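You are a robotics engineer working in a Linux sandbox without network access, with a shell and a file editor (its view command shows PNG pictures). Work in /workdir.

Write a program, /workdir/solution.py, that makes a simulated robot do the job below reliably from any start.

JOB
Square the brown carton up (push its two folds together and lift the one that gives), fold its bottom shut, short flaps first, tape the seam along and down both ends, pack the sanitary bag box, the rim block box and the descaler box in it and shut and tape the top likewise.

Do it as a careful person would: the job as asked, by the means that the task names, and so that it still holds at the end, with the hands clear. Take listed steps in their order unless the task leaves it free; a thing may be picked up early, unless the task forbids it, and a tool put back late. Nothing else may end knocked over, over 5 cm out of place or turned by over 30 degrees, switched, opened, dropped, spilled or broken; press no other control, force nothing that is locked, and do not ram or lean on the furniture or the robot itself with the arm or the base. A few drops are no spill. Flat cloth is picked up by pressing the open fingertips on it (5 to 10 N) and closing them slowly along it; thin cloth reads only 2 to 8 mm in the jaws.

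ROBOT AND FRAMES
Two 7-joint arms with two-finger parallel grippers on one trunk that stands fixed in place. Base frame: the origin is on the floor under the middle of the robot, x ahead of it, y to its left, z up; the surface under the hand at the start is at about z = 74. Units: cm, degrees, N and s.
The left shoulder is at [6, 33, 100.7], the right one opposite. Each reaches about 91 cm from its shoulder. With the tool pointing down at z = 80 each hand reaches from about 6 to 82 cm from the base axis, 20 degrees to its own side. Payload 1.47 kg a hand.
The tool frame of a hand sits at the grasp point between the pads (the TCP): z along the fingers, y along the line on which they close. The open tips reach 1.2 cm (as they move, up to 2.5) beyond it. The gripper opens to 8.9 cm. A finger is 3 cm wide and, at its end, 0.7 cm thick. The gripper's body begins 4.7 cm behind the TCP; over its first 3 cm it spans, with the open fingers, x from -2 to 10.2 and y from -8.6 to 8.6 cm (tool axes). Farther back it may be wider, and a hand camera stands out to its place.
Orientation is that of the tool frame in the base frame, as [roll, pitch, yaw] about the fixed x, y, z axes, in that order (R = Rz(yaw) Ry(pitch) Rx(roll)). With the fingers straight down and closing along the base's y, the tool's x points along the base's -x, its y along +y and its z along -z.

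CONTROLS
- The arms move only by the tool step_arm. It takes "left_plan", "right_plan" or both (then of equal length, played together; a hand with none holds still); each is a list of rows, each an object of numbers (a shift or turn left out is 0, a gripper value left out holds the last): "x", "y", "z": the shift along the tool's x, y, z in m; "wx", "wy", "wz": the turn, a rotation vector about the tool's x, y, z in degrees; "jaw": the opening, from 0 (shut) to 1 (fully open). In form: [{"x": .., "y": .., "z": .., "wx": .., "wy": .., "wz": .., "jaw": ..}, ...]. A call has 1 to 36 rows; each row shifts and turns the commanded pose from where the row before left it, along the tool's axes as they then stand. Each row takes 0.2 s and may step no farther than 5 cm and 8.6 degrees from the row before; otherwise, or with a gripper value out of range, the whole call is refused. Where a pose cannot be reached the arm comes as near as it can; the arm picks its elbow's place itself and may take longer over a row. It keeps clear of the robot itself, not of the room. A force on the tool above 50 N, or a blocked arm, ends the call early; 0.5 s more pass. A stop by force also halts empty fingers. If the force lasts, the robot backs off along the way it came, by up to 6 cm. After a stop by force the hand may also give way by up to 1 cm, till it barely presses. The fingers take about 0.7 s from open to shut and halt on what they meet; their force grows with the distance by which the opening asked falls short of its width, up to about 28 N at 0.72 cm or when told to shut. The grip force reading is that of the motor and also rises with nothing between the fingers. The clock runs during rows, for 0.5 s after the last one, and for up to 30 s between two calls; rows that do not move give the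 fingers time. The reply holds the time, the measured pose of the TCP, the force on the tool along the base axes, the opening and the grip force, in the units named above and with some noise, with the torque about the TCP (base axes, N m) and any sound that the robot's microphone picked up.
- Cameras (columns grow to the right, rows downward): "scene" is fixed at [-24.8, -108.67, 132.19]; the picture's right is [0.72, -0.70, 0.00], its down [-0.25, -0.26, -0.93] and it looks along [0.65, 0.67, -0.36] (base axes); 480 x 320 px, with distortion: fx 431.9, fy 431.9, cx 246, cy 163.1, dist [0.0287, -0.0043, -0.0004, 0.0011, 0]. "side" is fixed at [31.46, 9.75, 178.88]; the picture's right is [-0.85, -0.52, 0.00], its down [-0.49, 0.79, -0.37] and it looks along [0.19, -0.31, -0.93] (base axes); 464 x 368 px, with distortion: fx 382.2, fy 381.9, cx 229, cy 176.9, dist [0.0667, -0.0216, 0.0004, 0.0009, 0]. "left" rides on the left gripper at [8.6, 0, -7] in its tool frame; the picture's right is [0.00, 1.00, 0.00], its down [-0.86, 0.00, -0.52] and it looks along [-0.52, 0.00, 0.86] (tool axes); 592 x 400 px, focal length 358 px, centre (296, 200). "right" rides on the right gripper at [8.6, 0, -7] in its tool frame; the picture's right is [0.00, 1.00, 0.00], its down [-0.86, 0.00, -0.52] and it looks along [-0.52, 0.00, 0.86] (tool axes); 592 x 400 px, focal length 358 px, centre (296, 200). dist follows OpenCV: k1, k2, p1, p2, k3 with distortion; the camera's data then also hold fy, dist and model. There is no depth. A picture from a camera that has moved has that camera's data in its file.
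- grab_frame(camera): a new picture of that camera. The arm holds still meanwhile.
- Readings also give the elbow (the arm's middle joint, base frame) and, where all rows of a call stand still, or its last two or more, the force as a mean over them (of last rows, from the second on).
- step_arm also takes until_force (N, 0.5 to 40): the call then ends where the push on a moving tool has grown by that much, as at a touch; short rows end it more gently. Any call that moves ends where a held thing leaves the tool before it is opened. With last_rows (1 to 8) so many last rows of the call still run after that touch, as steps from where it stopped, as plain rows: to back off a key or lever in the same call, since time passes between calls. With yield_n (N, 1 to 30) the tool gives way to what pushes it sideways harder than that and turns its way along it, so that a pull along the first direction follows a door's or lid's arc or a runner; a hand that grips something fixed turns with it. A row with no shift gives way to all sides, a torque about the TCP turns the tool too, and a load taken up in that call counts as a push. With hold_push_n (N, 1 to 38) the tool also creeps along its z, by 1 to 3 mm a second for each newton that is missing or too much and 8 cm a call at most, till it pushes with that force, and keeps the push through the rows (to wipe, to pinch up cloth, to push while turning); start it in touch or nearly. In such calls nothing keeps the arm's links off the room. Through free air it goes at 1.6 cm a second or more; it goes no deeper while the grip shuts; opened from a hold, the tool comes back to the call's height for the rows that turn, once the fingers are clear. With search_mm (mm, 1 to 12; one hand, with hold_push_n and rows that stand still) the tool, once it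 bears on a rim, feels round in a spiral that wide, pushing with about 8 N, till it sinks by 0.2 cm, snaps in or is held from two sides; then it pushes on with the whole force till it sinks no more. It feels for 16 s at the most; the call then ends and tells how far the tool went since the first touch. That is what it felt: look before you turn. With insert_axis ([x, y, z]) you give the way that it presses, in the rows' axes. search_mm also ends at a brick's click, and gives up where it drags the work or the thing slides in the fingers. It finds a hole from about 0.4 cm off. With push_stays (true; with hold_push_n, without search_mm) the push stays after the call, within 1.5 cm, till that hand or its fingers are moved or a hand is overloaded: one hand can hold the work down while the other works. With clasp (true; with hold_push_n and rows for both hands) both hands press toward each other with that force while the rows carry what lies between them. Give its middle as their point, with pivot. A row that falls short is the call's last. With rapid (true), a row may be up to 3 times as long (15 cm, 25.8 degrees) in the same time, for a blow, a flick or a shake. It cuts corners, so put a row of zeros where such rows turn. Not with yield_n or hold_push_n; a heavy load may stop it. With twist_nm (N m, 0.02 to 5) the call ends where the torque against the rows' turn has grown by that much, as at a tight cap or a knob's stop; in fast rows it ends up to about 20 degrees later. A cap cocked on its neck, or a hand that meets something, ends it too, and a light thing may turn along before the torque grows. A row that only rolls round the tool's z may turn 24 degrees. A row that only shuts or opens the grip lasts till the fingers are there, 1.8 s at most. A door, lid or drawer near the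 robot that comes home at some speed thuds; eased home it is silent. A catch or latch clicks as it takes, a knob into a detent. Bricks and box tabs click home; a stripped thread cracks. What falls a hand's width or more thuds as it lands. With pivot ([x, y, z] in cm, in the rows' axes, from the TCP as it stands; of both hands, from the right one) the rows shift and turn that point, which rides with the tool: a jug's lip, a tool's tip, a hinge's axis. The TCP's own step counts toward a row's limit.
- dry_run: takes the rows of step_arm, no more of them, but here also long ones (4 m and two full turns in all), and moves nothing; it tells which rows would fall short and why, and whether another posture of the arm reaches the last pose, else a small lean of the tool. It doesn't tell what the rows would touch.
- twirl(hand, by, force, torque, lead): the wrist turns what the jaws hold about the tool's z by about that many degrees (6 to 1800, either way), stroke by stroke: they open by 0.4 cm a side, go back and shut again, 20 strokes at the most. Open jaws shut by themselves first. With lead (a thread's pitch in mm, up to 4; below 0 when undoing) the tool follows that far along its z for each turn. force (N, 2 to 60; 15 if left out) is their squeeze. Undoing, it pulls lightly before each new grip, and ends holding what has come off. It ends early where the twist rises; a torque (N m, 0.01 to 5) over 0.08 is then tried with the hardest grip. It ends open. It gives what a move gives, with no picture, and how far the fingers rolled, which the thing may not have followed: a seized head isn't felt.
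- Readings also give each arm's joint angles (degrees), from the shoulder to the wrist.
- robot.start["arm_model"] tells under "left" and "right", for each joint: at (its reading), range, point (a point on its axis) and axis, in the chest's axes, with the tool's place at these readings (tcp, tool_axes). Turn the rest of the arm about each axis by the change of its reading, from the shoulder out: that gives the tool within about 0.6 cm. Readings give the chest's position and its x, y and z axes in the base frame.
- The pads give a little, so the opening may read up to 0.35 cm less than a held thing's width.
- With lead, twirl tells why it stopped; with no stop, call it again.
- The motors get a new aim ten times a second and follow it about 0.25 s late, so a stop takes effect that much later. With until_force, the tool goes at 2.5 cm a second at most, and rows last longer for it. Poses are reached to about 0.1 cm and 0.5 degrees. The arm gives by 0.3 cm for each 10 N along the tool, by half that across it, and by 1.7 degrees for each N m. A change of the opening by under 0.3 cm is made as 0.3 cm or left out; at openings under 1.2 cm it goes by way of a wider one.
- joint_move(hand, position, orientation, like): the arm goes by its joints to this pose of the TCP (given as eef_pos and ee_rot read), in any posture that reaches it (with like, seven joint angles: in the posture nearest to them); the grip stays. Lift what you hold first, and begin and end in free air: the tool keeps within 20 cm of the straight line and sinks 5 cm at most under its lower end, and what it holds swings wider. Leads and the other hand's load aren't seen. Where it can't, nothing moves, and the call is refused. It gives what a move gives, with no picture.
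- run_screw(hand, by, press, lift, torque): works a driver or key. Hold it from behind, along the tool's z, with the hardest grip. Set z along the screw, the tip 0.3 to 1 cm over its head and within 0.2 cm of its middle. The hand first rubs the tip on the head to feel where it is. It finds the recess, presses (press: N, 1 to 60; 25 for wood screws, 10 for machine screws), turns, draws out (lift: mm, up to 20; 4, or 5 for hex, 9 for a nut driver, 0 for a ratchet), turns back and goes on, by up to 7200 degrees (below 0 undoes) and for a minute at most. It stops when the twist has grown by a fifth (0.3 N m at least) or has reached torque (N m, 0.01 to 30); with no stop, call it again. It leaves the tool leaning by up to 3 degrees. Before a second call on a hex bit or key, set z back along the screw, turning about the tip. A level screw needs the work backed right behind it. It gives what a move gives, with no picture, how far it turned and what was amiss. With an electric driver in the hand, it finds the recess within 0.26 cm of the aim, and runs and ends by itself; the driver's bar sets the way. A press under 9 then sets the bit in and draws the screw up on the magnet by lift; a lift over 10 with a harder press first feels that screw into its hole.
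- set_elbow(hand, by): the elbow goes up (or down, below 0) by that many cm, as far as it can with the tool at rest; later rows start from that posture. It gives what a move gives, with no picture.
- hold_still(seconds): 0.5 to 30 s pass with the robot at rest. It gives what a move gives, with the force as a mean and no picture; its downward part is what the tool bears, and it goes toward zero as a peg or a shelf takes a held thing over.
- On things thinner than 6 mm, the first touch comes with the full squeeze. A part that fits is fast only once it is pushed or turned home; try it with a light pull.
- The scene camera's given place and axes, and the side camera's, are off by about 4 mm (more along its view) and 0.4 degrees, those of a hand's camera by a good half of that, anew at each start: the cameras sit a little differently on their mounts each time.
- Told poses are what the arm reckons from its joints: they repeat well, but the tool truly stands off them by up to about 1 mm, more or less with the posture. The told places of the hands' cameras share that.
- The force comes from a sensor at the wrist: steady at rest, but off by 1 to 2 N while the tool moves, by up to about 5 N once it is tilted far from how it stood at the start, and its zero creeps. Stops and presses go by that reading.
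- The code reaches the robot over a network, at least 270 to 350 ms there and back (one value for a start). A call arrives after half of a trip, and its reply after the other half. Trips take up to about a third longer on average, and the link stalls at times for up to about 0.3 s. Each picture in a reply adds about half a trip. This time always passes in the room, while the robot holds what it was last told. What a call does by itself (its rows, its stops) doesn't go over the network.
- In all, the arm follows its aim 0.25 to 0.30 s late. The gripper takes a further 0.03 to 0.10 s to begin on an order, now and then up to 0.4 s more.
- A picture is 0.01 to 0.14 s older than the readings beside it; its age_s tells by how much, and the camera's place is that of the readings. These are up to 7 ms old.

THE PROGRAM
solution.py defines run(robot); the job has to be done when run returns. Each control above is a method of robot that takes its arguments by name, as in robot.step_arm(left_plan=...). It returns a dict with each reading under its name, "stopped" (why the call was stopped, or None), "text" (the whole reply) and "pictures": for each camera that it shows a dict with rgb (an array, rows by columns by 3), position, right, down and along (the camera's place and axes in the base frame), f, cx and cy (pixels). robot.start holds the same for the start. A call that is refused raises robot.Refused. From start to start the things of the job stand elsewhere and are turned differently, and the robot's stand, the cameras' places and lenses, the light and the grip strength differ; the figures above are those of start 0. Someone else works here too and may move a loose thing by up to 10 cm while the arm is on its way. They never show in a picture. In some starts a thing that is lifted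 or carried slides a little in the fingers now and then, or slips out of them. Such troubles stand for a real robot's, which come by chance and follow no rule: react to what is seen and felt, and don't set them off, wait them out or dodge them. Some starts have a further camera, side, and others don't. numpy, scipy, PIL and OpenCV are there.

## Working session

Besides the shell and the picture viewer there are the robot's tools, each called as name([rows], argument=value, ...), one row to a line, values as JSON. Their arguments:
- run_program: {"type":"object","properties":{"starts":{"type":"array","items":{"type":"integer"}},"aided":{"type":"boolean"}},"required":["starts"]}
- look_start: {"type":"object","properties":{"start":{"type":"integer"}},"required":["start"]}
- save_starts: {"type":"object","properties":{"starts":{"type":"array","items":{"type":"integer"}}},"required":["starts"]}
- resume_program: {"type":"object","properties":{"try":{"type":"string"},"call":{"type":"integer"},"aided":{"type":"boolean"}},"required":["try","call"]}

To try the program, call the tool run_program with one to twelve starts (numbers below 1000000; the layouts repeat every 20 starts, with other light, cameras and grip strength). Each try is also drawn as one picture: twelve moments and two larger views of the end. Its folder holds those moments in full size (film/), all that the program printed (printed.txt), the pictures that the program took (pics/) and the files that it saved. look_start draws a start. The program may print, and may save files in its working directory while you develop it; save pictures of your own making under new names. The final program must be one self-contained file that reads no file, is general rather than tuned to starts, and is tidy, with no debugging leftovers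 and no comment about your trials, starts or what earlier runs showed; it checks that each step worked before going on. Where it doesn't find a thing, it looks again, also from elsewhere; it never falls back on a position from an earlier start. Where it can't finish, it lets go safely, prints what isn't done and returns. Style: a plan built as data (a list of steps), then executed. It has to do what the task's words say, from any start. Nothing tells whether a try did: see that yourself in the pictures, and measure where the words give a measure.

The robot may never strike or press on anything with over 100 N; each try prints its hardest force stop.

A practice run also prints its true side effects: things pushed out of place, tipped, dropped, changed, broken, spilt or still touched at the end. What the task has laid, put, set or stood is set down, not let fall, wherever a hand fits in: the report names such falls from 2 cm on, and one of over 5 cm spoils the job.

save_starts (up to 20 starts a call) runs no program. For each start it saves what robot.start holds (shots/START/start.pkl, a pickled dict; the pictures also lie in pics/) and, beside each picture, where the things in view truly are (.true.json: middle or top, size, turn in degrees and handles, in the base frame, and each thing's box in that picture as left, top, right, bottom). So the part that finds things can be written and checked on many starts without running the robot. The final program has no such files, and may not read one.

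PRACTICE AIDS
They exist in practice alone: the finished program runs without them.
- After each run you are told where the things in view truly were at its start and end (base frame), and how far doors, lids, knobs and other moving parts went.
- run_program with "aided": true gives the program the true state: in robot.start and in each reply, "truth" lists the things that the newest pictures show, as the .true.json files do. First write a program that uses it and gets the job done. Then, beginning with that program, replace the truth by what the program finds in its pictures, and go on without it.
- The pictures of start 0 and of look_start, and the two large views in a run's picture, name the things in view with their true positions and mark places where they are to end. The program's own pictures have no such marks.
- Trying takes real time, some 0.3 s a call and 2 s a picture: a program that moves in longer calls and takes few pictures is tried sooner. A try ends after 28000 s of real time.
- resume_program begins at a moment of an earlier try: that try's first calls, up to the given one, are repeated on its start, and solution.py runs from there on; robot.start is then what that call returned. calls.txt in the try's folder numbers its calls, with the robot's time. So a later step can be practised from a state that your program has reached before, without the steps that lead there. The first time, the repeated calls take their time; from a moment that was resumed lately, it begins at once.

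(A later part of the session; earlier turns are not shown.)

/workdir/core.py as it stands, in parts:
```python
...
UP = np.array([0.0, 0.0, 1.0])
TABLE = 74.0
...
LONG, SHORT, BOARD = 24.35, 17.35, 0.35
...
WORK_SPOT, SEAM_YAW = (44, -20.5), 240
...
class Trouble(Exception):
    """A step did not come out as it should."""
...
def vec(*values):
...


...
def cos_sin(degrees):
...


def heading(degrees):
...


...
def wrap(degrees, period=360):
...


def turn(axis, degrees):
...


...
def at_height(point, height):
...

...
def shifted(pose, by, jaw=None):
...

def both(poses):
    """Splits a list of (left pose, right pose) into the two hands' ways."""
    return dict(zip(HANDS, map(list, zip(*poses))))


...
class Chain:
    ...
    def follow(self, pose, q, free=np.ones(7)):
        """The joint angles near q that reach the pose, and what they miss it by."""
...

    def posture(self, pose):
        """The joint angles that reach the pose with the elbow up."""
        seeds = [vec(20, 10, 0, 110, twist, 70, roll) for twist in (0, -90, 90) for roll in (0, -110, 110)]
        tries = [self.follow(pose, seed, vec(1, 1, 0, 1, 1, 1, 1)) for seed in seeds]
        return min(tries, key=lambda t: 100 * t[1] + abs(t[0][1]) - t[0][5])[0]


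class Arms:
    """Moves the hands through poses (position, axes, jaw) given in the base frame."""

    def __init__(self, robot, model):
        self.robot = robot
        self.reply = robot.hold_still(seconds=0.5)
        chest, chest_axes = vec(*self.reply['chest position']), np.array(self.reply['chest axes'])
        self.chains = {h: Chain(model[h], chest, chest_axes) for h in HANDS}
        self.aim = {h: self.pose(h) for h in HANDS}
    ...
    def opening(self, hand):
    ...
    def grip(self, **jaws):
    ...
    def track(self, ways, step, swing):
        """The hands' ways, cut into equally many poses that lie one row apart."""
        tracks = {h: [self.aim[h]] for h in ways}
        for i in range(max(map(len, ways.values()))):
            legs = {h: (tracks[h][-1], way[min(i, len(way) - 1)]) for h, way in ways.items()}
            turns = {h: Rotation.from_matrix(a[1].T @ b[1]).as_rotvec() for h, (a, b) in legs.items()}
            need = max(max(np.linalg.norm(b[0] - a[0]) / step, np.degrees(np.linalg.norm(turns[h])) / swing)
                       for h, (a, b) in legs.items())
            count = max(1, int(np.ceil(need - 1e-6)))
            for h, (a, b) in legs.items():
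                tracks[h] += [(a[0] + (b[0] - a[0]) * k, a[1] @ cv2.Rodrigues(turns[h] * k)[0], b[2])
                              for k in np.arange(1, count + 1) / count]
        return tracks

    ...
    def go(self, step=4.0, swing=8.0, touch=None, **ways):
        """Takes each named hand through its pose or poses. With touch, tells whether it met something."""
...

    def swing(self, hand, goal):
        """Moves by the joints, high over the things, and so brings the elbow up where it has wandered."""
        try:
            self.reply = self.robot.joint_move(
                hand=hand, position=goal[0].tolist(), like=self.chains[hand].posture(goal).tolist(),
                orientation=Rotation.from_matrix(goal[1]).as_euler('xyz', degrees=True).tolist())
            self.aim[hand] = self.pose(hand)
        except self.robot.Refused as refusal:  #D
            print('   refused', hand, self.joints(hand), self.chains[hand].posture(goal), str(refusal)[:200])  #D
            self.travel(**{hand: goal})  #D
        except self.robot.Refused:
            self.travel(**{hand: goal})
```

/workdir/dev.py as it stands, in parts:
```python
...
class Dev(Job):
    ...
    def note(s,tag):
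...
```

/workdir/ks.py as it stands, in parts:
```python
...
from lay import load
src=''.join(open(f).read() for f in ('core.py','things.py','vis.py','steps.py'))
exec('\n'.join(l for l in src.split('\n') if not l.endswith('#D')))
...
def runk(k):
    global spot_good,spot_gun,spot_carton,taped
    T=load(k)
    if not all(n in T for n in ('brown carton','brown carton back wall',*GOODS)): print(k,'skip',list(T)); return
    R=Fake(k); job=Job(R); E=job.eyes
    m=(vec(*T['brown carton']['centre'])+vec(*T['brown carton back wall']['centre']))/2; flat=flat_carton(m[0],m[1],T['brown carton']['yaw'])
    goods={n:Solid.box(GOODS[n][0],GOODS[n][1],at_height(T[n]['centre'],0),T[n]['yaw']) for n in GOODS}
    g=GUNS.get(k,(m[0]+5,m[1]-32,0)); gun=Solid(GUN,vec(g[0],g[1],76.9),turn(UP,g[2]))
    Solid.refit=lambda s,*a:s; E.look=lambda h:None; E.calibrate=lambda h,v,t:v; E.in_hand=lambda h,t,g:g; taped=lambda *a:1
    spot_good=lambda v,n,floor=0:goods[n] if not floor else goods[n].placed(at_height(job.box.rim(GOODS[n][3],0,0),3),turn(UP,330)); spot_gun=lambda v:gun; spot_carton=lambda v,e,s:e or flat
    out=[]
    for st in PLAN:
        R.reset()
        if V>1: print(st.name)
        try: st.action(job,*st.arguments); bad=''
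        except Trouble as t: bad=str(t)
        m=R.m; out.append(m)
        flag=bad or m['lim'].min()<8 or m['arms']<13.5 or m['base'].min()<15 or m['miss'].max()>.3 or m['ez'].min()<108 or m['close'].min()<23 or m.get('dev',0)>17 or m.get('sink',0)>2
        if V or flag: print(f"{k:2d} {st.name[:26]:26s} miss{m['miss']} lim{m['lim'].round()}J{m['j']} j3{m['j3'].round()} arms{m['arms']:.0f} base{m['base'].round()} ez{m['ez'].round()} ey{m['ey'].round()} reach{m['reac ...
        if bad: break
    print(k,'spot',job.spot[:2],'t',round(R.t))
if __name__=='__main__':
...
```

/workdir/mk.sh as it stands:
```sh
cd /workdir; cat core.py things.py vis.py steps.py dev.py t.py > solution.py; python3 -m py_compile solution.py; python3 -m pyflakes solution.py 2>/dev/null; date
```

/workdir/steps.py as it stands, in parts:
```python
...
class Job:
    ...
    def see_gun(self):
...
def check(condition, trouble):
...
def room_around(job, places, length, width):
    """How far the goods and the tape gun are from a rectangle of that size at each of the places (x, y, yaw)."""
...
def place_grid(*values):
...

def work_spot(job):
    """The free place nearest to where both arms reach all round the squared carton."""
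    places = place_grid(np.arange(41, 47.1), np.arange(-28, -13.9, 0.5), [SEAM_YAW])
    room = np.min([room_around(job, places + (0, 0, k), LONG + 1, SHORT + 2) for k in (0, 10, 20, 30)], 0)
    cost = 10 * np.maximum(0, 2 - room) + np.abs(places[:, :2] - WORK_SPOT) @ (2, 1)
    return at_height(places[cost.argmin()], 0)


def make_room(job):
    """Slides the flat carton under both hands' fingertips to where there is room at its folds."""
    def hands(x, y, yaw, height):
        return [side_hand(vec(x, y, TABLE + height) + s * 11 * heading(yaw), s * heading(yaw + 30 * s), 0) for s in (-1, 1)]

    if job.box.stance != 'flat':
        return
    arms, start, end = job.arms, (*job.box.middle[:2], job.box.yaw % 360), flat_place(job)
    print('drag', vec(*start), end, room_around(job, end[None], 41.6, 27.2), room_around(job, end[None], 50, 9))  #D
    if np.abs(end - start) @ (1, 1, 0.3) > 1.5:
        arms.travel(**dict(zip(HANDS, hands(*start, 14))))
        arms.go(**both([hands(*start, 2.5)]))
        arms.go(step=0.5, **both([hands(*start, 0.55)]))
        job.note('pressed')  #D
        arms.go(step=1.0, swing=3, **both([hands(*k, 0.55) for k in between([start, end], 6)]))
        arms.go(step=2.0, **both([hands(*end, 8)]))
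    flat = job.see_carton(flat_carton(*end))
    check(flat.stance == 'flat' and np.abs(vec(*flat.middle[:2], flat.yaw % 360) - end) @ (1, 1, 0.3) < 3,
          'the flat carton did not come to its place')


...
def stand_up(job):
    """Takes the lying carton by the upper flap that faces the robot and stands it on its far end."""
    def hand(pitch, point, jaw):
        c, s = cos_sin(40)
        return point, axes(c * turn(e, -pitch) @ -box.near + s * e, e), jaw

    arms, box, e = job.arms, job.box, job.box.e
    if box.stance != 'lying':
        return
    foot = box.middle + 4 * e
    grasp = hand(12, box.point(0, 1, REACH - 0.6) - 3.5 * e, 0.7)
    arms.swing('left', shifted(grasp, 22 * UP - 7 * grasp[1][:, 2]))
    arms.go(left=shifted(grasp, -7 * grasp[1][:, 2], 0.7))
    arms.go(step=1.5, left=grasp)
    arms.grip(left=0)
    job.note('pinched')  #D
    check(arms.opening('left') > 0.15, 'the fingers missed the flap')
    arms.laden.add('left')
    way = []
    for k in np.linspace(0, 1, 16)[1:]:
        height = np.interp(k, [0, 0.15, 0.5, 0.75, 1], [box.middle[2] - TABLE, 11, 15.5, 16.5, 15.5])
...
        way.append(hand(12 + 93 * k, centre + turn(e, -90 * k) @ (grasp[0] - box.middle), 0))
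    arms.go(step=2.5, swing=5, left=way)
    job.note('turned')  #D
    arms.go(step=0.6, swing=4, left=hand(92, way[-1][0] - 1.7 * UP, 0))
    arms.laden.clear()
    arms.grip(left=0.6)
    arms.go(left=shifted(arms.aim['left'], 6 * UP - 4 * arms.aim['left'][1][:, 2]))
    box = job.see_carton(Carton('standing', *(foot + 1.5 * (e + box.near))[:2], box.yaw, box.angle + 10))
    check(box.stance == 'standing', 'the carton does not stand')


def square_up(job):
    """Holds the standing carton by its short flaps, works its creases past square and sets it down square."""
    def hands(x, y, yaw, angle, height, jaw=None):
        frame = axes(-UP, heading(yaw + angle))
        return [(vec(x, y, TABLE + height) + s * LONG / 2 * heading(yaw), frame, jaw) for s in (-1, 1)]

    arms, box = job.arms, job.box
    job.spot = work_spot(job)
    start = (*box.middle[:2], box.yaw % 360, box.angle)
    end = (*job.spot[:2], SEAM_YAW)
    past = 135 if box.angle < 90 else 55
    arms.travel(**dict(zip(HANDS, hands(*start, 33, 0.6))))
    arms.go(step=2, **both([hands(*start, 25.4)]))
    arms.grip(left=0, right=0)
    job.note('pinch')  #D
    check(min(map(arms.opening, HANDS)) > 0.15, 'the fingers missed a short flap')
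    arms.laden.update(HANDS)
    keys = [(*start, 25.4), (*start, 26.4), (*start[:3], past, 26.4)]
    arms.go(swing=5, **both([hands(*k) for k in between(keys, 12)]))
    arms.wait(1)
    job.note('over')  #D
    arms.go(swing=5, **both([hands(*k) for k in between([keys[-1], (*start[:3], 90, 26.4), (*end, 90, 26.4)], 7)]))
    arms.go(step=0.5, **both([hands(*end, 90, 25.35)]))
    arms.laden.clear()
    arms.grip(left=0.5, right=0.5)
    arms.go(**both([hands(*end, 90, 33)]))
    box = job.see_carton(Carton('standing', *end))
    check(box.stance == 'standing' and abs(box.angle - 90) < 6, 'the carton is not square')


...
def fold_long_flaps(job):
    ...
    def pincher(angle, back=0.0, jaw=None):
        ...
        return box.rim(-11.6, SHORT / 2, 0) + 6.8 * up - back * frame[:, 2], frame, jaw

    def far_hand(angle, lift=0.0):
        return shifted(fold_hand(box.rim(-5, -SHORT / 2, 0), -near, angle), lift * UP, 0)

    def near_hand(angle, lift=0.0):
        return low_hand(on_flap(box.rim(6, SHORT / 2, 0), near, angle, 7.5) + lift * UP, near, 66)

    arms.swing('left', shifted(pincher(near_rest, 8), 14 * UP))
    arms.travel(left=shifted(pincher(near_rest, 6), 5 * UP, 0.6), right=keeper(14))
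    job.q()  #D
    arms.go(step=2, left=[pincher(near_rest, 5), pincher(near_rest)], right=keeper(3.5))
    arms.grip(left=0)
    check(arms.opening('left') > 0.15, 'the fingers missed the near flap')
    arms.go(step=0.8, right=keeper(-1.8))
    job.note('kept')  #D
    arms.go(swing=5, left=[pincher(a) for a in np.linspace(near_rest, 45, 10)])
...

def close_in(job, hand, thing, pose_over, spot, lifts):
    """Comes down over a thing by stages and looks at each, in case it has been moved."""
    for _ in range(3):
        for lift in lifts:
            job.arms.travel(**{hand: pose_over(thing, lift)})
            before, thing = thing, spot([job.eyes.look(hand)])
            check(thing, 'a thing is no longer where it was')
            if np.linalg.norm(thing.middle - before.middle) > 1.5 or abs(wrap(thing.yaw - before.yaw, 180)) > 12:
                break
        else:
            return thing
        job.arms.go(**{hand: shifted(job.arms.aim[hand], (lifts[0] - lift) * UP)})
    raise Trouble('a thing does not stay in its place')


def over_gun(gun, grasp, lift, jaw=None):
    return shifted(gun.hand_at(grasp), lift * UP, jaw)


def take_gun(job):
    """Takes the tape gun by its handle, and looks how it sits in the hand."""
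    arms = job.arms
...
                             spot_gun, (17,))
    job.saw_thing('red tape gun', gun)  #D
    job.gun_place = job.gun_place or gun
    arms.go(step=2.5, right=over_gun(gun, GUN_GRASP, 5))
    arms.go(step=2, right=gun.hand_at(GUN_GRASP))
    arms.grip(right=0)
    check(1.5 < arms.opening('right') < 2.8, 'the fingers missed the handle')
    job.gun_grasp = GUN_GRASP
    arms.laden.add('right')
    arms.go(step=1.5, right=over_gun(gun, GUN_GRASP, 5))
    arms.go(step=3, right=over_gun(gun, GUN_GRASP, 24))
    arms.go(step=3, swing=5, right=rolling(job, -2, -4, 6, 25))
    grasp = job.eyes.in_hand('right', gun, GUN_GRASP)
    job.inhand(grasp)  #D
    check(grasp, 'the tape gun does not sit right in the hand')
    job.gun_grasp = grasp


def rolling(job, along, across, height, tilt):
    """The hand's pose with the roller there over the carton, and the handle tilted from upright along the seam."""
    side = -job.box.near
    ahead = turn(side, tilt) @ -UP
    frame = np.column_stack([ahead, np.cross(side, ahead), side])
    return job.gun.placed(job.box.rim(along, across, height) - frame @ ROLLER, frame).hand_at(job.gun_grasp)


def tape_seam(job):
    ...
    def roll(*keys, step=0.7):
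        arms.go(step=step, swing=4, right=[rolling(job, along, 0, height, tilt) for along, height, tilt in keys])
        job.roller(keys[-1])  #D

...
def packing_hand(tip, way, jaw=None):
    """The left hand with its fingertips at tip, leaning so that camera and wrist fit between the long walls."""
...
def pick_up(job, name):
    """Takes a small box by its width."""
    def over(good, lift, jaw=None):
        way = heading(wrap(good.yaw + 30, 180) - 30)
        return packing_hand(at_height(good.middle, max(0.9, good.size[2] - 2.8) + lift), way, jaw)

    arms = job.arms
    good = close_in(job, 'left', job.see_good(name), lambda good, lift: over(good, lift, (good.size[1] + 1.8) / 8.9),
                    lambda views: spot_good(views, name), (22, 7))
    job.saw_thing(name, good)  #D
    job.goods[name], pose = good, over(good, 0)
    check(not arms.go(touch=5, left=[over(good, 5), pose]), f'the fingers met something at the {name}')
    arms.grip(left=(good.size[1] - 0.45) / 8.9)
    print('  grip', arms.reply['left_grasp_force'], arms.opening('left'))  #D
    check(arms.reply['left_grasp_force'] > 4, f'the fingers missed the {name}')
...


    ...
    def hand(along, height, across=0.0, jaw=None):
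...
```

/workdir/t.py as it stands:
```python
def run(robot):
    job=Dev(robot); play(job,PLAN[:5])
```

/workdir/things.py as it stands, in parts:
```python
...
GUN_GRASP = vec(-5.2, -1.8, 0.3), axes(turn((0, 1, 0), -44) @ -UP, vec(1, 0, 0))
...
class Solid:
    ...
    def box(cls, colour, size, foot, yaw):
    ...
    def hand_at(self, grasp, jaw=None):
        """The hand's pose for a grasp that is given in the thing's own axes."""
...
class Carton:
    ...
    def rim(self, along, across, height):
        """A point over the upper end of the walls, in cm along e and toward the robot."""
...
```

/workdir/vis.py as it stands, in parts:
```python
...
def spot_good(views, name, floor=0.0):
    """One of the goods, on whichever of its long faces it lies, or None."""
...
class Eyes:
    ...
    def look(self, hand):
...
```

```bash
cd /workdir && python3 - <<'E'
s=open('core.py').read()
i=s.index("    def posture(self"); j=s.index("class Arms")
s=s[:i]+'''    def posture(self, pose, way=()):
        """Joint angles with the elbow up that reach the pose and stay clear of their limits along the way from there."""
        def cost(q):
            total, least = 0.2 * abs(q[1]) + 0.2 * abs(q[2]) + 15 * (q[5] < 0), np.inf
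            for ahead in (pose, *way):
                q, miss = self.follow(ahead, q)
                total, least = total + 50 * miss, np.minimum(least, np.minimum(q - self.low, self.high - q))
            return total + np.maximum(0, 40 - least).sum()

        wrists = [(0, 70), (-90, 70), (90, 70)] + [(0, -50)] * bool(way)
        seeds = [vec(20, 10, swivel, 110, *wrist, roll)
                 for swivel in ((0, -35, 35) if way else (0,)) for wrist in wrists for roll in (0, -110, 110)]
        found = sorted((self.follow(pose, seed, vec(1, 1, 0, 1, 1, 1, 1)) for seed in seeds), key=lambda t: t[1])
        return min({tuple(q // 5): q for q, miss in found if miss < found[0][1] + 0.1}.values(), key=cost)


'''+s[j:]
s=s.replace('''    def swing(self, hand, goal):
        """Moves by the joints, high over the things, and so brings the elbow up where it has wandered."""
''','''    def swing(self, hand, goal, way=()):
        """Moves by the joints, high over the things, into a posture that suits the way that is to follow."""
''').replace("like=self.chains[hand].posture(goal).tolist()","like=self.chains[hand].posture(goal, way).tolist()").replace("self.chains[hand].posture(goal), str","self.chains[hand].posture(goal, way), str")
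open('core.py','w').write(s)
s=open('steps.py').read()
i=s.index("    arms.swing('left', shifted(grasp, 22"); j=s.index("    arms.go(step=2.5, swing=5, left=way)")
s=s[:i]+'''    way = []
    for k in np.linspace(0, 1, 16)[1:]:
        height = np.interp(k, [0, 0.15, 0.5, 0.75, 1], [box.middle[2] - TABLE, 11, 15.5, 16.5, 15.5])
        centre = at_height(box.middle + (foot - box.middle) * k, height)
        way.append(hand(12 + 93 * k, centre + turn(e, -90 * k) @ (grasp[0] - box.middle), 0))
    before = shifted(grasp, -7 * grasp[1][:, 2], 0.7)
    arms.swing('left', shifted(before, 22 * UP), [shifted(before, 10 * UP), before, grasp, *way])
    arms.go(left=before)
    arms.go(step=1.5, left=grasp)
    arms.grip(left=0)
    job.note('pinched')  #D
    check(arms.opening('left') > 0.15, 'the fingers missed the flap')
    arms.laden.add('left')
'''+s[j:]
s=s.replace("arms.swing('left', shifted(pincher(near_rest, 8), 14 * UP))","arms.swing('left', shifted(pincher(near_rest, 8), 14 * UP), [pincher(a) for a in np.linspace(near_rest, 60, 6)])")
open('steps.py','w').write(s)
s=open('ks.py').read()
s=s.replace("job.spot[:2],'t'","job.spot,'t'")
open('ks.py','w').write(s)
E
cat > ka.sh <<'E'
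cd /workdir; (python3 ks.py 0 0 1 2 3 4 5 6 7 8 9 > /tmp/ka.txt &  python3 ks.py 0 10 11 12 13 14 15 16 17 18 > /tmp/kb.txt; wait); cat /tmp/ka.txt /tmp/kb.txt | sed 's/j3\[[^]]*\] //; s/ey\[[^]]*\] //; s/  */ /g; s/\.\]/]/g; s/\. / /g' | cut -c1-190
E
sed -i "s/m.get('sink',0)>2/m.get('sink',0)>4/; s/m\['close'\].min()<23/m['close'].min()<21.5/" ks.py; sh ka.sh
```

```text
 0 fold the long bottom flaps miss[0 0] lim[43 28]J[7, 4] arms12 base[25 28] ez[118 125] reach[58 61] close[39 28] dev8,5 
 0 fold the long top flaps sh miss[0 0] lim[ 4 20]J[7, 7] arms13 base[24 26] ez[114 124] reach[57 58] close[38 26] dev8,3 
0 spot [ 44 -20.5 74 ] t 630
 1 fold the long bottom flaps miss[0 0] lim[43 28]J[7, 4] arms12 base[25 28] ez[118 125] reach[58 61] close[39 28] dev8,5 
 1 take the tape gun for the miss[ 0 30.6] lim[47 0]J[7, 6] arms19 base[25 23] ez[125 119] reach[49 65] close[49 23] dev1,1 the right hand fell short by 18.1 cm and 68 degrees
1 spot [ 44 -20.5 74 ] t 241
 2 stand the carton up miss[1.2 0 ] lim[ 0 51]J[1, 4] arms28 base[20 39] ez[115 126] reach[58 42] close[23 39] dev12,0 
 2 fold the long bottom flaps miss[0 0] lim[43 28]J[7, 4] arms12 base[25 28] ez[118 125] reach[58 61] close[39 28] dev8,5 
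 2 take the tape gun for the miss[0 0] lim[47 4]J[7, 4] arms19 base[25 15] ez[125 120] reach[49 59] close[49 15] dev1,1 
 2 put the tape gun back afte miss[0 0] lim[54 8]J[4, 4] arms27 base[27 17] ez[130 120] reach[40 50] close[40 17] dev0,0 
 2 check the bottom seam miss[0 0] lim[48 13]J[4, 4] arms30 base[30 20] ez[128 124] reach[40 43] close[37 20] dev6,0 
 2 pack the rim block box miss[0 0] lim[ 7 60]J[4, 4] arms27 base[17 41] ez[118 129] reach[58 43] close[17 43] dev4,0 
 2 fold the long top flaps sh miss[0 0] lim[ 4 20]J[7, 7] arms13 base[24 26] ez[114 124] reach[57 58] close[38 26] dev8,3 
 2 take the tape gun for the miss[0 0] lim[35 4]J[7, 4] arms23 base[25 15] ez[122 120] reach[49 54] close[49 15] dev1,1 
 2 put the tape gun back afte miss[0 0] lim[39 8]J[7, 4] arms26 base[26 17] ez[129 120] reach[40 46] close[40 17] dev0,0 
 2 check the top seam miss[0 0] lim[46 13]J[7, 4] arms28 base[28 20] ez[128 124] reach[39 43] close[37 20] dev6,0 
2 spot [ 44 -20.5 74 ] t 629
 3 stand the carton up miss[0 0] lim[ 6 57]J[6, 4] arms25 base[25 40] ez[113 128] reach[63 45] close[26 42] dev9,2 
 3 fold the long bottom flaps miss[0 0] lim[43 28]J[7, 4] arms12 base[25 28] ez[118 125] reach[58 61] close[39 28] dev8,5 
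 3 take the tape gun for the miss[0 0] lim[47 10]J[7, 4] arms20 base[25 18] ez[125 120] reach[49 59] close[49 18] dev1,1 
 3 pack the rim block box miss[0 0] lim[ 6 60]J[4, 4] arms27 base[17 41] ez[118 129] reach[58 43] close[17 43] dev3,0 
 3 fold the long top flaps sh miss[0 0] lim[ 4 20]J[7, 7] arms13 base[24 26] ez[114 124] reach[57 58] close[38 26] dev8,3 
 3 take the tape gun for the miss[0 0] lim[35 10]J[7, 4] arms24 base[25 18] ez[122 120] reach[49 55] close[49 18] dev1,1 
3 spot [ 44 -20.5 74 ] t 630
 4 fold the long bottom flaps miss[0 0] lim[43 28]J[7, 4] arms12 base[25 28] ez[118 125] reach[58 61] close[39 28] dev8,5 
 4 take the tape gun for the miss[0 0] lim[47 8]J[7, 4] arms21 base[25 18] ez[125 120] reach[49 59] close[49 18] dev1,0 
 4 pack the rim block box miss[0 0] lim[ 8 60]J[4, 4] arms27 base[18 41] ez[118 129] reach[58 43] close[18 43] dev3,0 
 4 fold the long top flaps sh miss[0 0] lim[ 4 20]J[7, 7] arms13 base[24 26] ez[114 124] reach[57 58] close[38 26] dev8,3 
 4 take the tape gun for the miss[0 0] lim[35 8]J[7, 4] arms24 base[25 18] ez[122 120] reach[49 55] close[49 18] dev1,0 
4 spot [ 44 -20.5 74 ] t 632
 5 fold the long bottom flaps miss[0 0] lim[43 28]J[7, 4] arms12 base[25 28] ez[118 125] reach[58 61] close[39 28] dev8,5 
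 5 pack the rim block box miss[0 0] lim[15 60]J[4, 4] arms27 base[21 41] ez[118 129] reach[58 43] close[21 43] dev4,0 
 5 fold the long top flaps sh miss[0 0] lim[ 4 20]J[7, 7] arms13 base[24 26] ez[114 124] reach[57 58] close[38 26] dev8,3 
5 spot [ 44 -20.5 74 ] t 627
 6 fold the long bottom flaps miss[0 0] lim[43 28]J[7, 4] arms12 base[25 28] ez[118 125] reach[58 61] close[39 28] dev8,5 
 6 pack the rim block box miss[0 0] lim[14 60]J[4, 4] arms27 base[21 41] ez[118 129] reach[58 43] close[21 43] dev3,0 
 6 fold the long top flaps sh miss[0 0] lim[ 4 20]J[7, 7] arms13 base[24 26] ez[114 124] reach[57 58] close[38 26] dev8,3 
6 spot [ 44 -20.5 74 ] t 625
 7 fold the long bottom flaps miss[0 0] lim[43 28]J[7, 4] arms12 base[25 28] ez[118 125] reach[58 61] close[39 28] dev8,5 
 7 fold the long top flaps sh miss[0 0] lim[ 4 20]J[7, 7] arms13 base[24 26] ez[114 124] reach[57 58] close[38 26] dev8,3 
7 spot [ 44 -20.5 74 ] t 624
 8 fold the long bottom flaps miss[0 0] lim[43 28]J[7, 4] arms12 base[25 28] ez[118 125] reach[58 61] close[39 28] dev8,5 
 8 fold the long top flaps sh miss[0 0] lim[ 4 20]J[7, 7] arms13 base[24 26] ez[114 124] reach[57 58] close[38 26] dev8,3 
8 spot [ 44 -20.5 74 ] t 629
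 9 stand the carton up miss[3.6 0 ] lim[ 0 67]J[4, 4] arms21 base[21 43] ez[101 130] reach[65 45] close[38 45] dev4,0 the left hand fell short by 3.2 cm and 4 degrees
9 spot None t 95
10 fold the long bottom flaps miss[0 0] lim[43 28]J[7, 4] arms12 base[25 28] ez[118 125] reach[58 61] close[39 28] dev8,5 
10 fold the long top flaps sh miss[0 0] lim[ 4 20]J[7, 7] arms13 base[24 26] ez[114 124] reach[57 58] close[38 26] dev8,3 
10 spot [ 44 -20.5 74 ] t 630
11 fold the long bottom flaps miss[0 0] lim[43 28]J[7, 4] arms12 base[25 28] ez[118 125] reach[58 61] close[39 28] dev8,5 
11 take the tape gun for the miss[0 0] lim[47 11]J[7, 4] arms21 base[25 19] ez[125 121] reach[49 59] close[49 19] dev1,0 
11 put the tape gun back afte miss[0 0] lim[54 15]J[4, 4] arms27 base[27 21] ez[130 121] reach[40 50] close[40 21] dev0,0 
11 pack the rim block box miss[0 0] lim[ 9 60]J[4, 4] arms27 base[18 41] ez[118 129] reach[58 43] close[18 43] dev4,0 
11 fold the long top flaps sh miss[0 0] lim[ 4 20]J[7, 7] arms13 base[24 26] ez[114 124] reach[57 58] close[38 26] dev8,3 
11 take the tape gun for the miss[0 0] lim[35 11]J[7, 4] arms24 base[25 19] ez[122 121] reach[49 54] close[49 19] dev1,0 
11 put the tape gun back afte miss[0 0] lim[39 15]J[7, 4] arms26 base[26 21] ez[129 121] reach[40 46] close[40 21] dev0,0 
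11 spot [ 44 -20.5 74 ] t 631
12 push the folds together an miss[0 0] lim[43 31]J[4, 4] arms32 base[35 29] ez[125 126] reach[42 39] close[35 29] dev13,13 
12 fold the long bottom flaps miss[0 0] lim[43 28]J[7, 4] arms12 base[25 28] ez[118 125] reach[58 61] close[38 28] dev8,5 
12 take the tape gun for the miss[0 0] lim[47 13]J[7, 4] arms16 base[25 20] ez[125 117] reach[48 58] close[48 20] dev2,1 
12 fold the long top flaps sh miss[0 0] lim[ 4 20]J[7, 7] arms13 base[25 26] ez[114 124] reach[57 58] close[38 26] dev8,3 
12 take the tape gun for the miss[0 0] lim[34 13]J[7, 4] arms17 base[25 20] ez[122 117] reach[49 54] close[49 20] dev2,1 
12 spot [ 44 -20 74] t 630
13 stand the carton up miss[2.8 0 ] lim[33 73]J[4, 4] arms17 base[18 45] ez[110 130] reach[65 48] close[42 48] dev4,0 the left hand fell short by 2.7 cm and 2 degrees
13 spot None t 93
14 fold the long bottom flaps miss[0 0] lim[43 28]J[7, 4] arms12 base[25 28] ez[118 125] reach[58 61] close[39 28] dev8,5 
14 take the tape gun for the miss[0 0] lim[47 1]J[7, 4] arms19 base[25 14] ez[125 119] reach[49 59] close[49 14] dev1,0 
14 put the tape gun back afte miss[0 0] lim[54 7]J[4, 4] arms26 base[27 17] ez[130 119] reach[40 50] close[40 17] dev0,0 
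14 check the bottom seam miss[0 0] lim[48 13]J[4, 4] arms30 base[30 20] ez[128 123] reach[40 43] close[37 20] dev4,0 
14 pack the rim block box miss[0 0] lim[12 60]J[4, 4] arms27 base[20 41] ez[118 129] reach[58 43] close[20 43] dev4,0 
14 fold the long top flaps sh miss[0 0] lim[ 4 20]J[7, 7] arms13 base[24 26] ez[114 124] reach[57 58] close[38 26] dev8,3 
14 take the tape gun for the miss[0 0] lim[35 1]J[7, 4] arms23 base[25 14] ez[122 119] reach[49 54] close[49 14] dev1,0 
14 put the tape gun back afte miss[0 0] lim[39 7]J[7, 4] arms26 base[26 17] ez[129 119] reach[40 46] close[40 17] dev0,0 
14 check the top seam miss[0 0] lim[46 13]J[7, 4] arms28 base[28 20] ez[128 123] reach[39 43] close[37 20] dev5,0 
14 spot [ 44 -20.5 74 ] t 632
15 stand the carton up miss[1.2 0 ] lim[ 9 68]J[4, 4] arms20 base[21 43] ez[104 130] reach[65 49] close[39 46] dev9,0 
15 fold the long bottom flaps miss[0 0] lim[43 28]J[7, 4] arms12 base[25 28] ez[118 125] reach[58 61] close[39 28] dev8,5 
15 fold the long top flaps sh miss[0 0] lim[ 4 20]J[7, 7] arms13 base[24 26] ez[114 124] reach[57 58] close[38 26] dev8,3 
15 spot [ 44 -20.5 74 ] t 628
16 fold the long bottom flaps miss[0 0] lim[43 28]J[7, 4] arms12 base[25 28] ez[118 125] reach[58 61] close[39 28] dev8,5 
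16 fold the long top flaps sh miss[0 0] lim[ 4 20]J[7, 7] arms13 base[24 26] ez[114 124] reach[57 58] close[38 26] dev8,3 
16 spot [ 44 -20.5 74 ] t 632
17 fold the long bottom flaps miss[0 0] lim[43 28]J[7, 4] arms12 base[25 28] ez[118 125] reach[58 61] close[39 28] dev8,5 
17 take the tape gun for the miss[0 0] lim[47 8]J[7, 4] arms20 base[25 18] ez[125 121] reach[49 59] close[49 17] dev1,0 
17 put the tape gun back afte miss[0 0] lim[54 15]J[4, 4] arms27 base[27 21] ez[130 120] reach[40 50] close[40 21] dev0,0 
17 fold the long top flaps sh miss[0 0] lim[ 4 20]J[7, 7] arms13 base[24 26] ez[114 124] reach[57 58] close[38 26] dev8,3 
17 take the tape gun for the miss[0 0] lim[35 8]J[7, 4] arms24 base[25 18] ez[122 121] reach[49 54] close[49 17] dev1,0 
17 put the tape gun back afte miss[0 0] lim[39 14]J[7, 4] arms26 base[26 21] ez[129 120] reach[40 46] close[40 21] dev0,0 
17 spot [ 44 -20.5 74 ] t 635
18 fold the long bottom flaps miss[0 0] lim[43 28]J[7, 4] arms12 base[25 28] ez[118 125] reach[58 61] close[39 28] dev8,5 
18 fold the long top flaps sh miss[0 0] lim[ 4 20]J[7, 7] arms13 base[24 26] ez[114 124] reach[57 58] close[38 26] dev8,3 
18 spot [ 44 -20.5 74 ] t 626
```

```bash
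cd /workdir && python3 - <<'E'
s=open('steps.py').read()
i=s.index("def work_spot"); j=s.index("def make_room")
s=s[:i]+'''def free_place(job, yaws, length, width):
    """The place nearest to the work spot at which a rectangle of that size is clear of the other things."""
    places = place_grid(np.arange(40, 47.1), np.arange(-32, -9.9, 0.5), [0])
    room = np.min([room_around(job, places + (0, 0, yaw), length, width) for yaw in yaws], 0)
    cost = 10 * np.maximum(0, 2 - room) + np.abs(places[:, :2] - WORK_SPOT) @ (2, 1)
    return at_height(places[cost.argmin()], 0)


'''+s[j:]
s=s.replace("    foot = box.middle + 4 * e\n","    foot = free_place(job, [box.yaw], LONG + SHORT * cos_sin(box.angle)[0], SHORT) - 3 * heading(0)\n")
s=s.replace("job.spot = work_spot(job)","job.spot = free_place(job, SEAM_YAW + np.arange(0, 31, 10), LONG + 1, SHORT + 2)")
i=s.index("def close_in"); j=s.index("def over_gun")
s=s[:i]+'''def close_in(job, hand, thing, pose_over, spot, lifts, onward):
    """Comes down over a thing by stages and looks at each, in case it has been moved."""
    arms = job.arms
    for _ in range(3):
        arms.swing(hand, pose_over(thing, lifts[0]), [pose_over(thing, lift) for lift in (10, 0, 10, 22)] + onward)
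        for lift in lifts:
            arms.go(**{hand: pose_over(thing, lift)})
            before, thing = thing, spot([job.eyes.look(hand)])
            check(thing, 'a thing is no longer where it was')
            if np.linalg.norm(thing.middle - before.middle) > 1.5 or abs(wrap(thing.yaw - before.yaw, 180)) > 12:
                break
        else:
            return thing
        arms.go(**{hand: shifted(arms.aim[hand], (lifts[0] - lift) * UP)})
    raise Trouble('a thing does not stay in its place')


'''+s[j:]
s=s.replace("""    gun = job.gun = close_in(job, 'right', job.see_gun(), lambda gun, lift: over_gun(gun, GUN_GRASP, lift, 0.55),
                             spot_gun, (17,))""","""    ready = rolling(job, GUN_GRASP, -2, 6, 25, -4)
    onward = arms.track({'right': [over_gun(job.see_gun(), GUN_GRASP, 24), ready]}, 5, 8)['right'][-12:]
    gun = job.gun = close_in(job, 'right', job.gun, lambda gun, lift: over_gun(gun, GUN_GRASP, lift, 0.55),
                             spot_gun, (17,), onward)""")
s=s.replace("right=rolling(job, -2, -4, 6, 25))","right=ready)")
s=s.replace("def rolling(job, along, across, height, tilt):","def rolling(job, grasp, along, height, tilt, across=0.0):").replace("frame).hand_at(job.gun_grasp)","frame).hand_at(grasp)").replace("rolling(job, along, 0, height, tilt)","rolling(job, job.gun_grasp, along, height, tilt)")
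s=s.replace("lambda views: spot_good(views, name), (22, 7))","lambda views: spot_good(views, name), (22, 7), [packing_hand(job.box.rim(0, 0, 13), -job.box.near)])")
open('steps.py','w').write(s)
s=open('ks.py').read()
s=s.replace("m['arms']<13.5","m['arms']<11.5").replace("m['lim'].min()<8","m['lim'].min()<3").replace("m.get('sink',0)>4","m.get('sink',0)>5.5").replace("m['close'].min()<21.5","m['close'].min()<15")
open('ks.py','w').write(s)
E
sh ka.sh | grep -v spot
```

```text
 2 stand the carton up miss[0 0] lim[17 51]J[5, 4] arms23 base[23 39] ez[114 126] reach[59 45] close[24 39] dev11,8 
 3 stand the carton up miss[0 0] lim[ 6 57]J[6, 4] arms27 base[25 40] ez[114 128] reach[60 45] close[26 42] dev10,6 
12 push the folds together an miss[0 0] lim[43 31]J[4, 4] arms32 base[35 29] ez[125 126] reach[42 39] close[35 29] dev13,13 
12 take the tape gun for the miss[ 0 30.4] lim[47 0]J[7, 7] arms20 base[25 22] ez[125 119] reach[48 65] close[48 22] dev15,1 the right hand fell short by 18.0 cm and 68 degrees
```

```bash
cd /workdir && python3 - <<'E'
s=open('core.py').read()
s=s.replace('''def both(poses):''','''def span(a, b, step, swing):
    """How many steps of so many cm and degrees lead from one pose to another."""
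    angle = np.degrees(np.linalg.norm(cv2.Rodrigues(a[1].T @ b[1])[0]))
    return max(1, int(np.ceil(max(np.linalg.norm(b[0] - a[0]) / step, angle / swing) - 1e-6)))


def cut(a, b, count):
    """So many even steps from one pose to another."""
    rotation = Rotation.from_matrix(a[1].T @ b[1]).as_rotvec()
    return [(a[0] + (b[0] - a[0]) * k, a[1] @ cv2.Rodrigues(rotation * k)[0], b[2]) for k in np.arange(1, count + 1) / count]


def both(poses):''')
i=s.index("            legs = {h: (tracks"); j=s.index("        return tracks")
s=s[:i]+'''            legs = {h: (tracks[h][-1], way[min(i, len(way) - 1)]) for h, way in ways.items()}
            count = max(span(*leg, step, swing) for leg in legs.values())
            for h, leg in legs.items():
                tracks[h] += cut(*leg, count)
'''+s[j:]
s=s.replace("            for ahead in (pose, *way):\n","            for ahead in poses:\n").replace("        wrists = [(0, 70)","        poses = [pose] + [p for leg in zip([pose, *way], way) for p in cut(*leg, span(*leg, 4, 8))]\n        wrists = [(0, 70)")
s=s.replace("total, least = total + 50 * miss,","total, least = total + 10 * miss,").replace("                q, miss = self.follow(ahead, q)\n","                q, miss = self.follow(ahead, q)\n                if miss > 3:\n                    return 1000 + total\n")
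open('core.py','w').write(s)
s=open('steps.py').read()
s=s.replace("""    onward = arms.track({'right': [over_gun(job.see_gun(), GUN_GRASP, 24), ready]}, 5, 8)['right'][-12:]
""","").replace("close_in(job, 'right', job.gun, lambda","close_in(job, 'right', job.see_gun(), lambda").replace("spot_gun, (17,), onward)","spot_gun, (17,), [ready, rolling(job, GUN_GRASP, -15, -6, 6)])").replace("for lift in (10, 0, 10, 22)]","for lift in (0, 23)]")
s=s.replace("[shifted(before, 10 * UP), before, grasp, *way]","[before, grasp, *way]")
open('steps.py','w').write(s)
E
time sh ka.sh | grep -v spot; echo 'def run(robot):
    job=Dev(robot); play(job,PLAN)' > t.py; sh mk.sh
```

```text
 1 take the tape gun for the miss[ 0 25.1] lim[47 0]J[7, 6] arms19 base[25 27] ez[125 116] reach[49 65] close[49 27] dev4,1 the right hand fell short by 16.3 cm and 50 degrees
 2 stand the carton up miss[0 0] lim[17 51]J[5, 4] arms23 base[23 39] ez[114 126] reach[59 45] close[24 39] dev11,8 
 3 stand the carton up miss[0 0] lim[ 6 57]J[6, 4] arms27 base[25 40] ez[114 128] reach[60 45] close[26 42] dev10,6 
12 push the folds together an miss[0 0] lim[43 31]J[4, 4] arms32 base[35 29] ez[125 126] reach[42 39] close[35 29] dev13,13 
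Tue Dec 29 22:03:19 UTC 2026
real	0m58.652s
user	1m50.291s
sys	0m2.715s
```

```bash
cd /workdir && python3 - <<'E'
s=open('core.py').read()
i=s.index("        def cost(q):"); j=s.index("        poses = [pose] + ")
s=s[:i]+'''        def cost(q):
            total, least, jerk = 0.2 * abs(q[1]) + 0.2 * abs(q[2]) + 15 * (q[5] < 0), np.inf, 0
            for ahead in poses:
                before, (q, miss) = q, self.follow(ahead, q)
                if miss > 3:
                    return 1000 + total
                least, jerk = np.minimum(least, np.minimum(q - self.low, self.high - q)), max(jerk, *np.abs(q - before)[3:])
                total += 10 * miss
            return total + np.maximum(0, 40 - least).sum() + 2 * max(0, jerk - 10)

'''+s[j:]
open('core.py','w').write(s)
E
for k in 1 2 12; do python3 ks.py 2 $k > /tmp/k2.txt;  awk '/^take the tape gun for the bottom/,/^tape/' /tmp/k2.txt | cut -c1-160| sed 's/\[[^]]*\] \[/[/'; done; sh ka.sh | grep -v spot
```

```text
take the tape gun for the bottom
      swing right [-34 -23   0 118  19  60 -40] dev1 sink1
      a25 m0.0 [-34 -23   0 118  19  60 -40] 1 look_from seek
      swing right [-30 -17   0 151  74  18 -92] dev5 sink0
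      a25 m0.0 [-30 -17   0 151  74  18 -92] 1 close_in take_gun
      a25 m0.0 [ -28    4   -4  146  118   21 -139] 5 take_gun runk
      a25 m0.0 [ -28   13   -5  143  128   26 -152] 3 take_gun runk
      a25 m0.0 [ -28   13   -5  143  128   26 -152] 1 take_gun runk
      a25 m0.0 [ -28    4   -3  146  118   21 -140] 4 take_gun runk
      a25 m0.0 [-35 -26   2 149  52  26 -71] 7 take_gun runk
      a24 m0.0 [-35  15  29  75  35 124  26] 19 take_gun runk
 1 take the tape gun for the  miss[0. 0.] lim[47. 23.]J[7, 7] j3[ 2. 29.] arms24 base[25. 29.] ez[125. 128.] ey[17. 39.] reach[49. 58.] close[49. 29.] dev5,1 
tape the bottom seam
take the tape gun for the bottom
      swing right [-30 -38   0 129  17  63 -34] dev1 sink1
      a25 m0.0 [-30 -38   0 129  17  63 -34] 1 look_from seek
      swing right [  0 -41 -35 170  14   8 -50] dev3 sink0
      a25 m0.0 [  0 -41 -35 170  14   8 -50] 1 close_in take_gun
      a23 m0.0 [ 51 -39 -90 172  14 -25 -66] 5 take_gun runk
      a22 m0.0 [  67  -49 -112  169   10  -36  -74] 3 take_gun runk
      a22 m0.0 [  67  -49 -112  169   10  -36  -74] 1 take_gun runk
      a22 m0.0 [ 51 -39 -91 172  13 -25 -66] 4 take_gun runk
      a22 m0.0 [-10 -47 -23 163  13  24 -43] 7 take_gun runk
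      a22 m0.0 [ -6  14  -7  74  41 128  21] 19 take_gun runk
 2 take the tape gun for the  miss[0. 0.] lim[47.  8.]J[7, 4] j3[  2. 112.] arms22 base[25. 18.] ez[125. 118.] ey[17. 56.] reach[49. 58.] close[49. 18.] dev3,1 
tape the bottom seam
take the tape gun for the bottom
      swing right [-17 -33   0 126  10  57 -20] dev2 sink1
      a25 m0.0 [-17 -33   0 126  10  57 -20] 1 look_from seek
      swing right [ 12 -32 -35 168   2  -2 -28] dev4 sink0
      a21 m0.0 [ 13 -32 -35 168   2  -2 -28] 1 close_in take_gun
      a19 m0.0 [  81  -26 -107  168    0  -34  -37] 5 take_gun runk
      a19 m0.0 [  98  -40 -125  165    2  -45  -47] 3 take_gun runk
      a19 m0.0 [  98  -40 -125  165    2  -45  -47] 1 take_gun runk
      a19 m0.0 [  81  -26 -108  168   -1  -34  -36] 4 take_gun runk
      a19 m0.0 [  6 -41 -27 161  -7  15 -18] 7 take_gun runk
      a19 m0.0 [ 12  15 -29  74  45 131  18] 19 take_gun runk
12 take the tape gun for the  miss[0. 0.] lim[47. 11.]J[7, 4] j3[  2. 125.] arms19 base[25. 19.] ez[125. 121.] ey[17. 53.] reach[48. 59.] close[48. 19.] dev4,1 
tape the bottom seam
 2 stand the carton up miss[0 0] lim[ 3 51]J[6, 4] arms23 base[21 39] ez[114 126] reach[59 45] close[23 39] dev11,8 
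 3 stand the carton up miss[0.2 0 ] lim[ 0 57]J[6, 4] arms28 base[26 40] ez[116 128] reach[60 45] close[27 42] dev6,1 
 4 stand the carton up miss[0.1 0 ] lim[ 0 58]J[6, 4] arms29 base[27 40] ez[116 128] reach[60 45] close[27 42] dev6,1 
12 push the folds together an miss[0 0] lim[43 31]J[4, 4] arms32 base[35 29] ez[125 126] reach[42 39] close[35 29] dev13,13 
12 stand the carton up miss[0.2 0 ] lim[ 0 50]J[6, 4] arms27 base[23 38] ez[118 126] reach[55 43] close[25 38] dev9,0 
```

```bash
cd /workdir && sed -i 's/        c, s = cos_sin(40)/        c, s = cos_sin(wrap(box.yaw - 232))/' steps.py && sh ka.sh | grep -v spot; sh mk.sh
```

```text
12 push the folds together an miss[0 0] lim[43 31]J[4, 4] arms32 base[35 29] ez[125 126] reach[42 39] close[35 29] dev13,13 
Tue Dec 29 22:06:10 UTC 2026
```

run_program(starts=[2], aided=true)

```text
start 2: the program ran to its end; ended at 727 s after 289 calls; force stops 0; side effects: none; picture: runs/051_start2/film.png
truly, at the start (base frame, cm): brown carton middle [40.5, -6.5, 74.2], turned -90.0 degrees; sanitary bag box middle [51.5, 19.0, 75.4], turned -90.0 degrees; brown carton inside top [36.0, -6.5, 82.8], turned -90.0 degrees; rim block box middle [29.8, 15.5, 76.0], turned -4.0 degrees; descaler box middle [42.7, 22.7, 76.3], turned -23.0 degrees; brown carton back wall middle [40.5, -23.5, 75.2], turned to 178.0 degrees (shut 90.0, open 0.0); brown carton back bottom flap middle [31.1, -23.5, 75.2], turned to 0.0 degrees (shut 90.0, open 0.0); brown carton left wall middle [40.5, -3.0, 74.9], turned to 2.0 degrees (shut 90.0, open 0.0); brown carton front bottom flap middle [31.1, -6.5, 74.2], turned to 0.0 degrees (shut 90.0, open 0.0); brown carton left bottom flap middle [31.5, -3.0, 74.9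], turned to 0.0 degrees (shut 90.0, open 0.0); brown carton right wall middle [40.5, -27.0, 74.5], turned to 2.0 degrees (shut 90.0, open 0.0); brown carton right bottom flap middle [31.5, -27.0, 74.5], turned to -0.0 degrees (shut 90.0, open 0.0); brown carton back top flap middle [49.9, -23.5, 75.2], turned to 0.0 degrees (shut 90.0, open 0.0); brown carton front top flap middle [49.9, -6.5, 74.2], turned to 0.0 degrees (shut 90.0, open 0.0); brown carton left top flap middle [49.5, -3.0, 74.9], turned to 0.0 degrees (shut 90.0, open 0.0); brown carton right top flap middle [49.5, -27.0, 74.5], turned to -0.0 degrees (shut 90.0, open 0.0)
truly, at the end (base frame, cm): brown carton middle [51.9, -23.8, 79.2], turned -116.0 degrees; sanitary bag box middle [47.9, -12.8, 76.1], turned -25.0 degrees; brown carton inside top [44.1, -19.9, 74.8], turned -116.0 degrees; rim block box middle [40.4, -27.1, 76.7], turned -22.0 degrees; descaler box middle [44.1, -19.8, 76.6], turned -26.0 degrees; brown carton right top flap middle [40.3, -27.2, 83.9], turned to 90.0 degrees (shut 90.0, open 0.0); brown carton left top flap middle [47.6, -13.2, 83.9], turned to 89.9 degrees (shut 90.0, open 0.0); brown carton back top flap middle [39.9, -18.6, 84.3], turned to 90.2 degrees (shut 90.0, open 0.0); brown carton right wall middle [38.6, -31.1, 79.2], turned to 87.7 degrees (shut 90.0, open 0.0); brown carton front top flap middle [48.0, -21.9, 84.3], turned to 90.2 degrees (shut 90.0, open 0.0); brown carton left wall middle [49.3, -9.3, 79.2], turned to 87.7 degrees (shut 90.0, open 0.0); red tape gun middle [46.0, -48.1, 76.9], turned 1.0 degrees; brown carton back wall middle [36.0, -16.7, 79.2], turned to 92.3 degrees (shut 90.0, open 0.0)
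truly, parts that move: brown carton back wall turns from 90 (shut) to 0 (open) degrees: 178 at the start, 45 to 178 on the way, 92.3 at the end; brown carton back bottom flap turns from 90 (shut) to 0 (open) degrees: 0 at the start, -8 to 90.3 on the way, 90 at the end; brown carton left wall turns from 90 (shut) to 0 (open) degrees: 2 at the start, 2 to 135 on the way, 87.7 at the end; brown carton front bottom flap turns from 90 (shut) to 0 (open) degrees: 0 at the start, 0 to 90.1 on the way, 90 at the end; brown carton left bottom flap turns from 90 (shut) to 0 (open) degrees: 0 at the start, -0.4 to 115.1 on the way, 89.7 at the end; brown carton right wall turns from 90 (shut) to 0 (open) degrees: 2 at the start, 2 to 135 on the way, 87.7 at the end; brown carton right bottom flap turns from 90 (shut) to 0 (open) degrees: -0 at the start, -0.1 to 120.9 on the way, 89.7 at the end; brown carton back top flap turns from 90 (shut) to 0 (open) degrees: 0 at the start, -51.3 to 90.3 on the way, 90.2 at the end
4 t=533
  creased 544 L[-1 -2  4] R[0 1 4] w0.0,0.0 C[ 44.1 -20.4  79.3] e241 az1.0 th90 b:89,89,89,89 t:-24,118,-26,117 
  saw11 upright a0.87 err[0.1 0.1] -0.7 th88 [-26  65 -25  69] | C[ 44.1 -20.4  79.3] e241 az1.0 th90 b:89,89,89,89 t:-24,70,-26,70
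## fold the long top flaps shut call 233 t=562
   q [   9   18    3  121   73   90 -166] [ -16  -20   14  149   90   58 -122]
  kept 593 L[ 1 -1  0] R[0 1 3] w0.4,0.0 C[ 44.1 -20.4  79.3] e241 az1.0 th90 b:89,89,89,89 t:-24,98,-26,104 
  45 598 L[0 1 3] R[0 0 3] w0.4,0.0 C[ 44.1 -20.4  79.3] e241 az1.0 th90 b:89,89,89,89 t:-24,98,44,103 
  far 90 613 L[ 2 -1  1] R[-4 -4 15] w0.4,0.0 C[ 44.  -20.4  79.2] e241 az1.0 th90 b:90,89,90,89 t:90,90,59,90 
   q [  58    8   15  123 -104   41  126] [  4  13  11 116   9  61  40]
  held 630 L[-2  2 11] R[-2 -3 14] w0.0,0.0 C[ 44.1 -20.3  79.2] e241 az1.0 th90 b:90,89,90,89 t:90,90,86,90 
  saw12 upright a0.99 err[0.1 0.4] -0.6 th89 [94 90 95 90] | C[ 44.1 -20.3  79.2] e241 az1.0 th90 b:90,89,90,89 t:90,90,86,90
## take the tape gun for the top call 254 t=637
  red tape [ 45.6 -47.8  76.9] 1 a0.81 err[0.1 0.1 0. ] 0.4
  inhand a1.00 [-4.7 -2.   0.2] 47.6 nominal [-5.2 -1.8  0.3] 44.0 err[-0.4  0.2  0.1] [-0.4  0.2  0.1]
## tape the top seam call 267 t=663
   (-15.5, -6.4, 6) at [-15.5  -0.2  -6.6] F [-0.2 -0.7 -0.5] L 12.5 box[ 0.4 -0.1] 1 
   q [  56   34   14  106 -120   45  138] [14 34  2 74 32 99 41]
   (-11.8, -6.2, 6) at [-13.   -0.2  -6.2] F [-6.8  0.2  0.6] L 12.4 box[ 0.4 -0.1] 1 rip
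   (-11.9, -0.4, 8) at [-12.9  -0.3  -0.4] F [-6.1 -0.2 -0.2] L 12.2 box[ 0.4 -0. ] 1 rip, snap, rip
   (-1, 0.85, 8) at [-1.4 -0.5  1.4] F [-1.7  1.  14.1] L 12.2 box[1.1 0.1] 1 rip, snap
   (11.5, 0.65, 45) at [11.  -0.3  1.1] F [-0.7  0.3  8.8] L 14.4 box[1.1 0.1] 1 
   (12.1, -6.2, 60) at [12.9 -0.5 -6.7] F [7.6 0.  1.1] L 13.2 box[ 0.7 -0.1] 3 
   (13.0, -6.2, 37) at [14.  -0.6 -6.3] F [12.9  0.1  6.5] L 13.0 box[0.4 0.1] 5 
   (16, 4, 42) at [16. -0.  4.] F [0.1 0.5 0.4] L 13.1 box[0.4 0.1] 5 
## put the tape gun back after the top call 278 t=704
  inhand a0.96 [-4.4 -2.   0.1] 27.4 nominal [-5.2 -1.8  0.3] 44.0 err[-0.2  0.2  0.8] [-0.2  0.1  0.8]
  gun down 714 L[ 0 -1  0] R[-4  2 16] w0.0,2.2 C[ 44.  -20.2  79.2] e245 az1.0 th88 b:90,89,90,89 t:90,90,90,89 
## check the top seam call 284 t=718
  saw13 upright a0.96 err[0.1 0.2] -0.7 th90 [95 93 94 94] | C[ 44.  -20.2  79.2] e245 az1.0 th88 b:90,89,90,89 t:90,90,90,89
tape 0.07 [np.float64(0.0), np.float64(0.0)]
DONE 725.7
```

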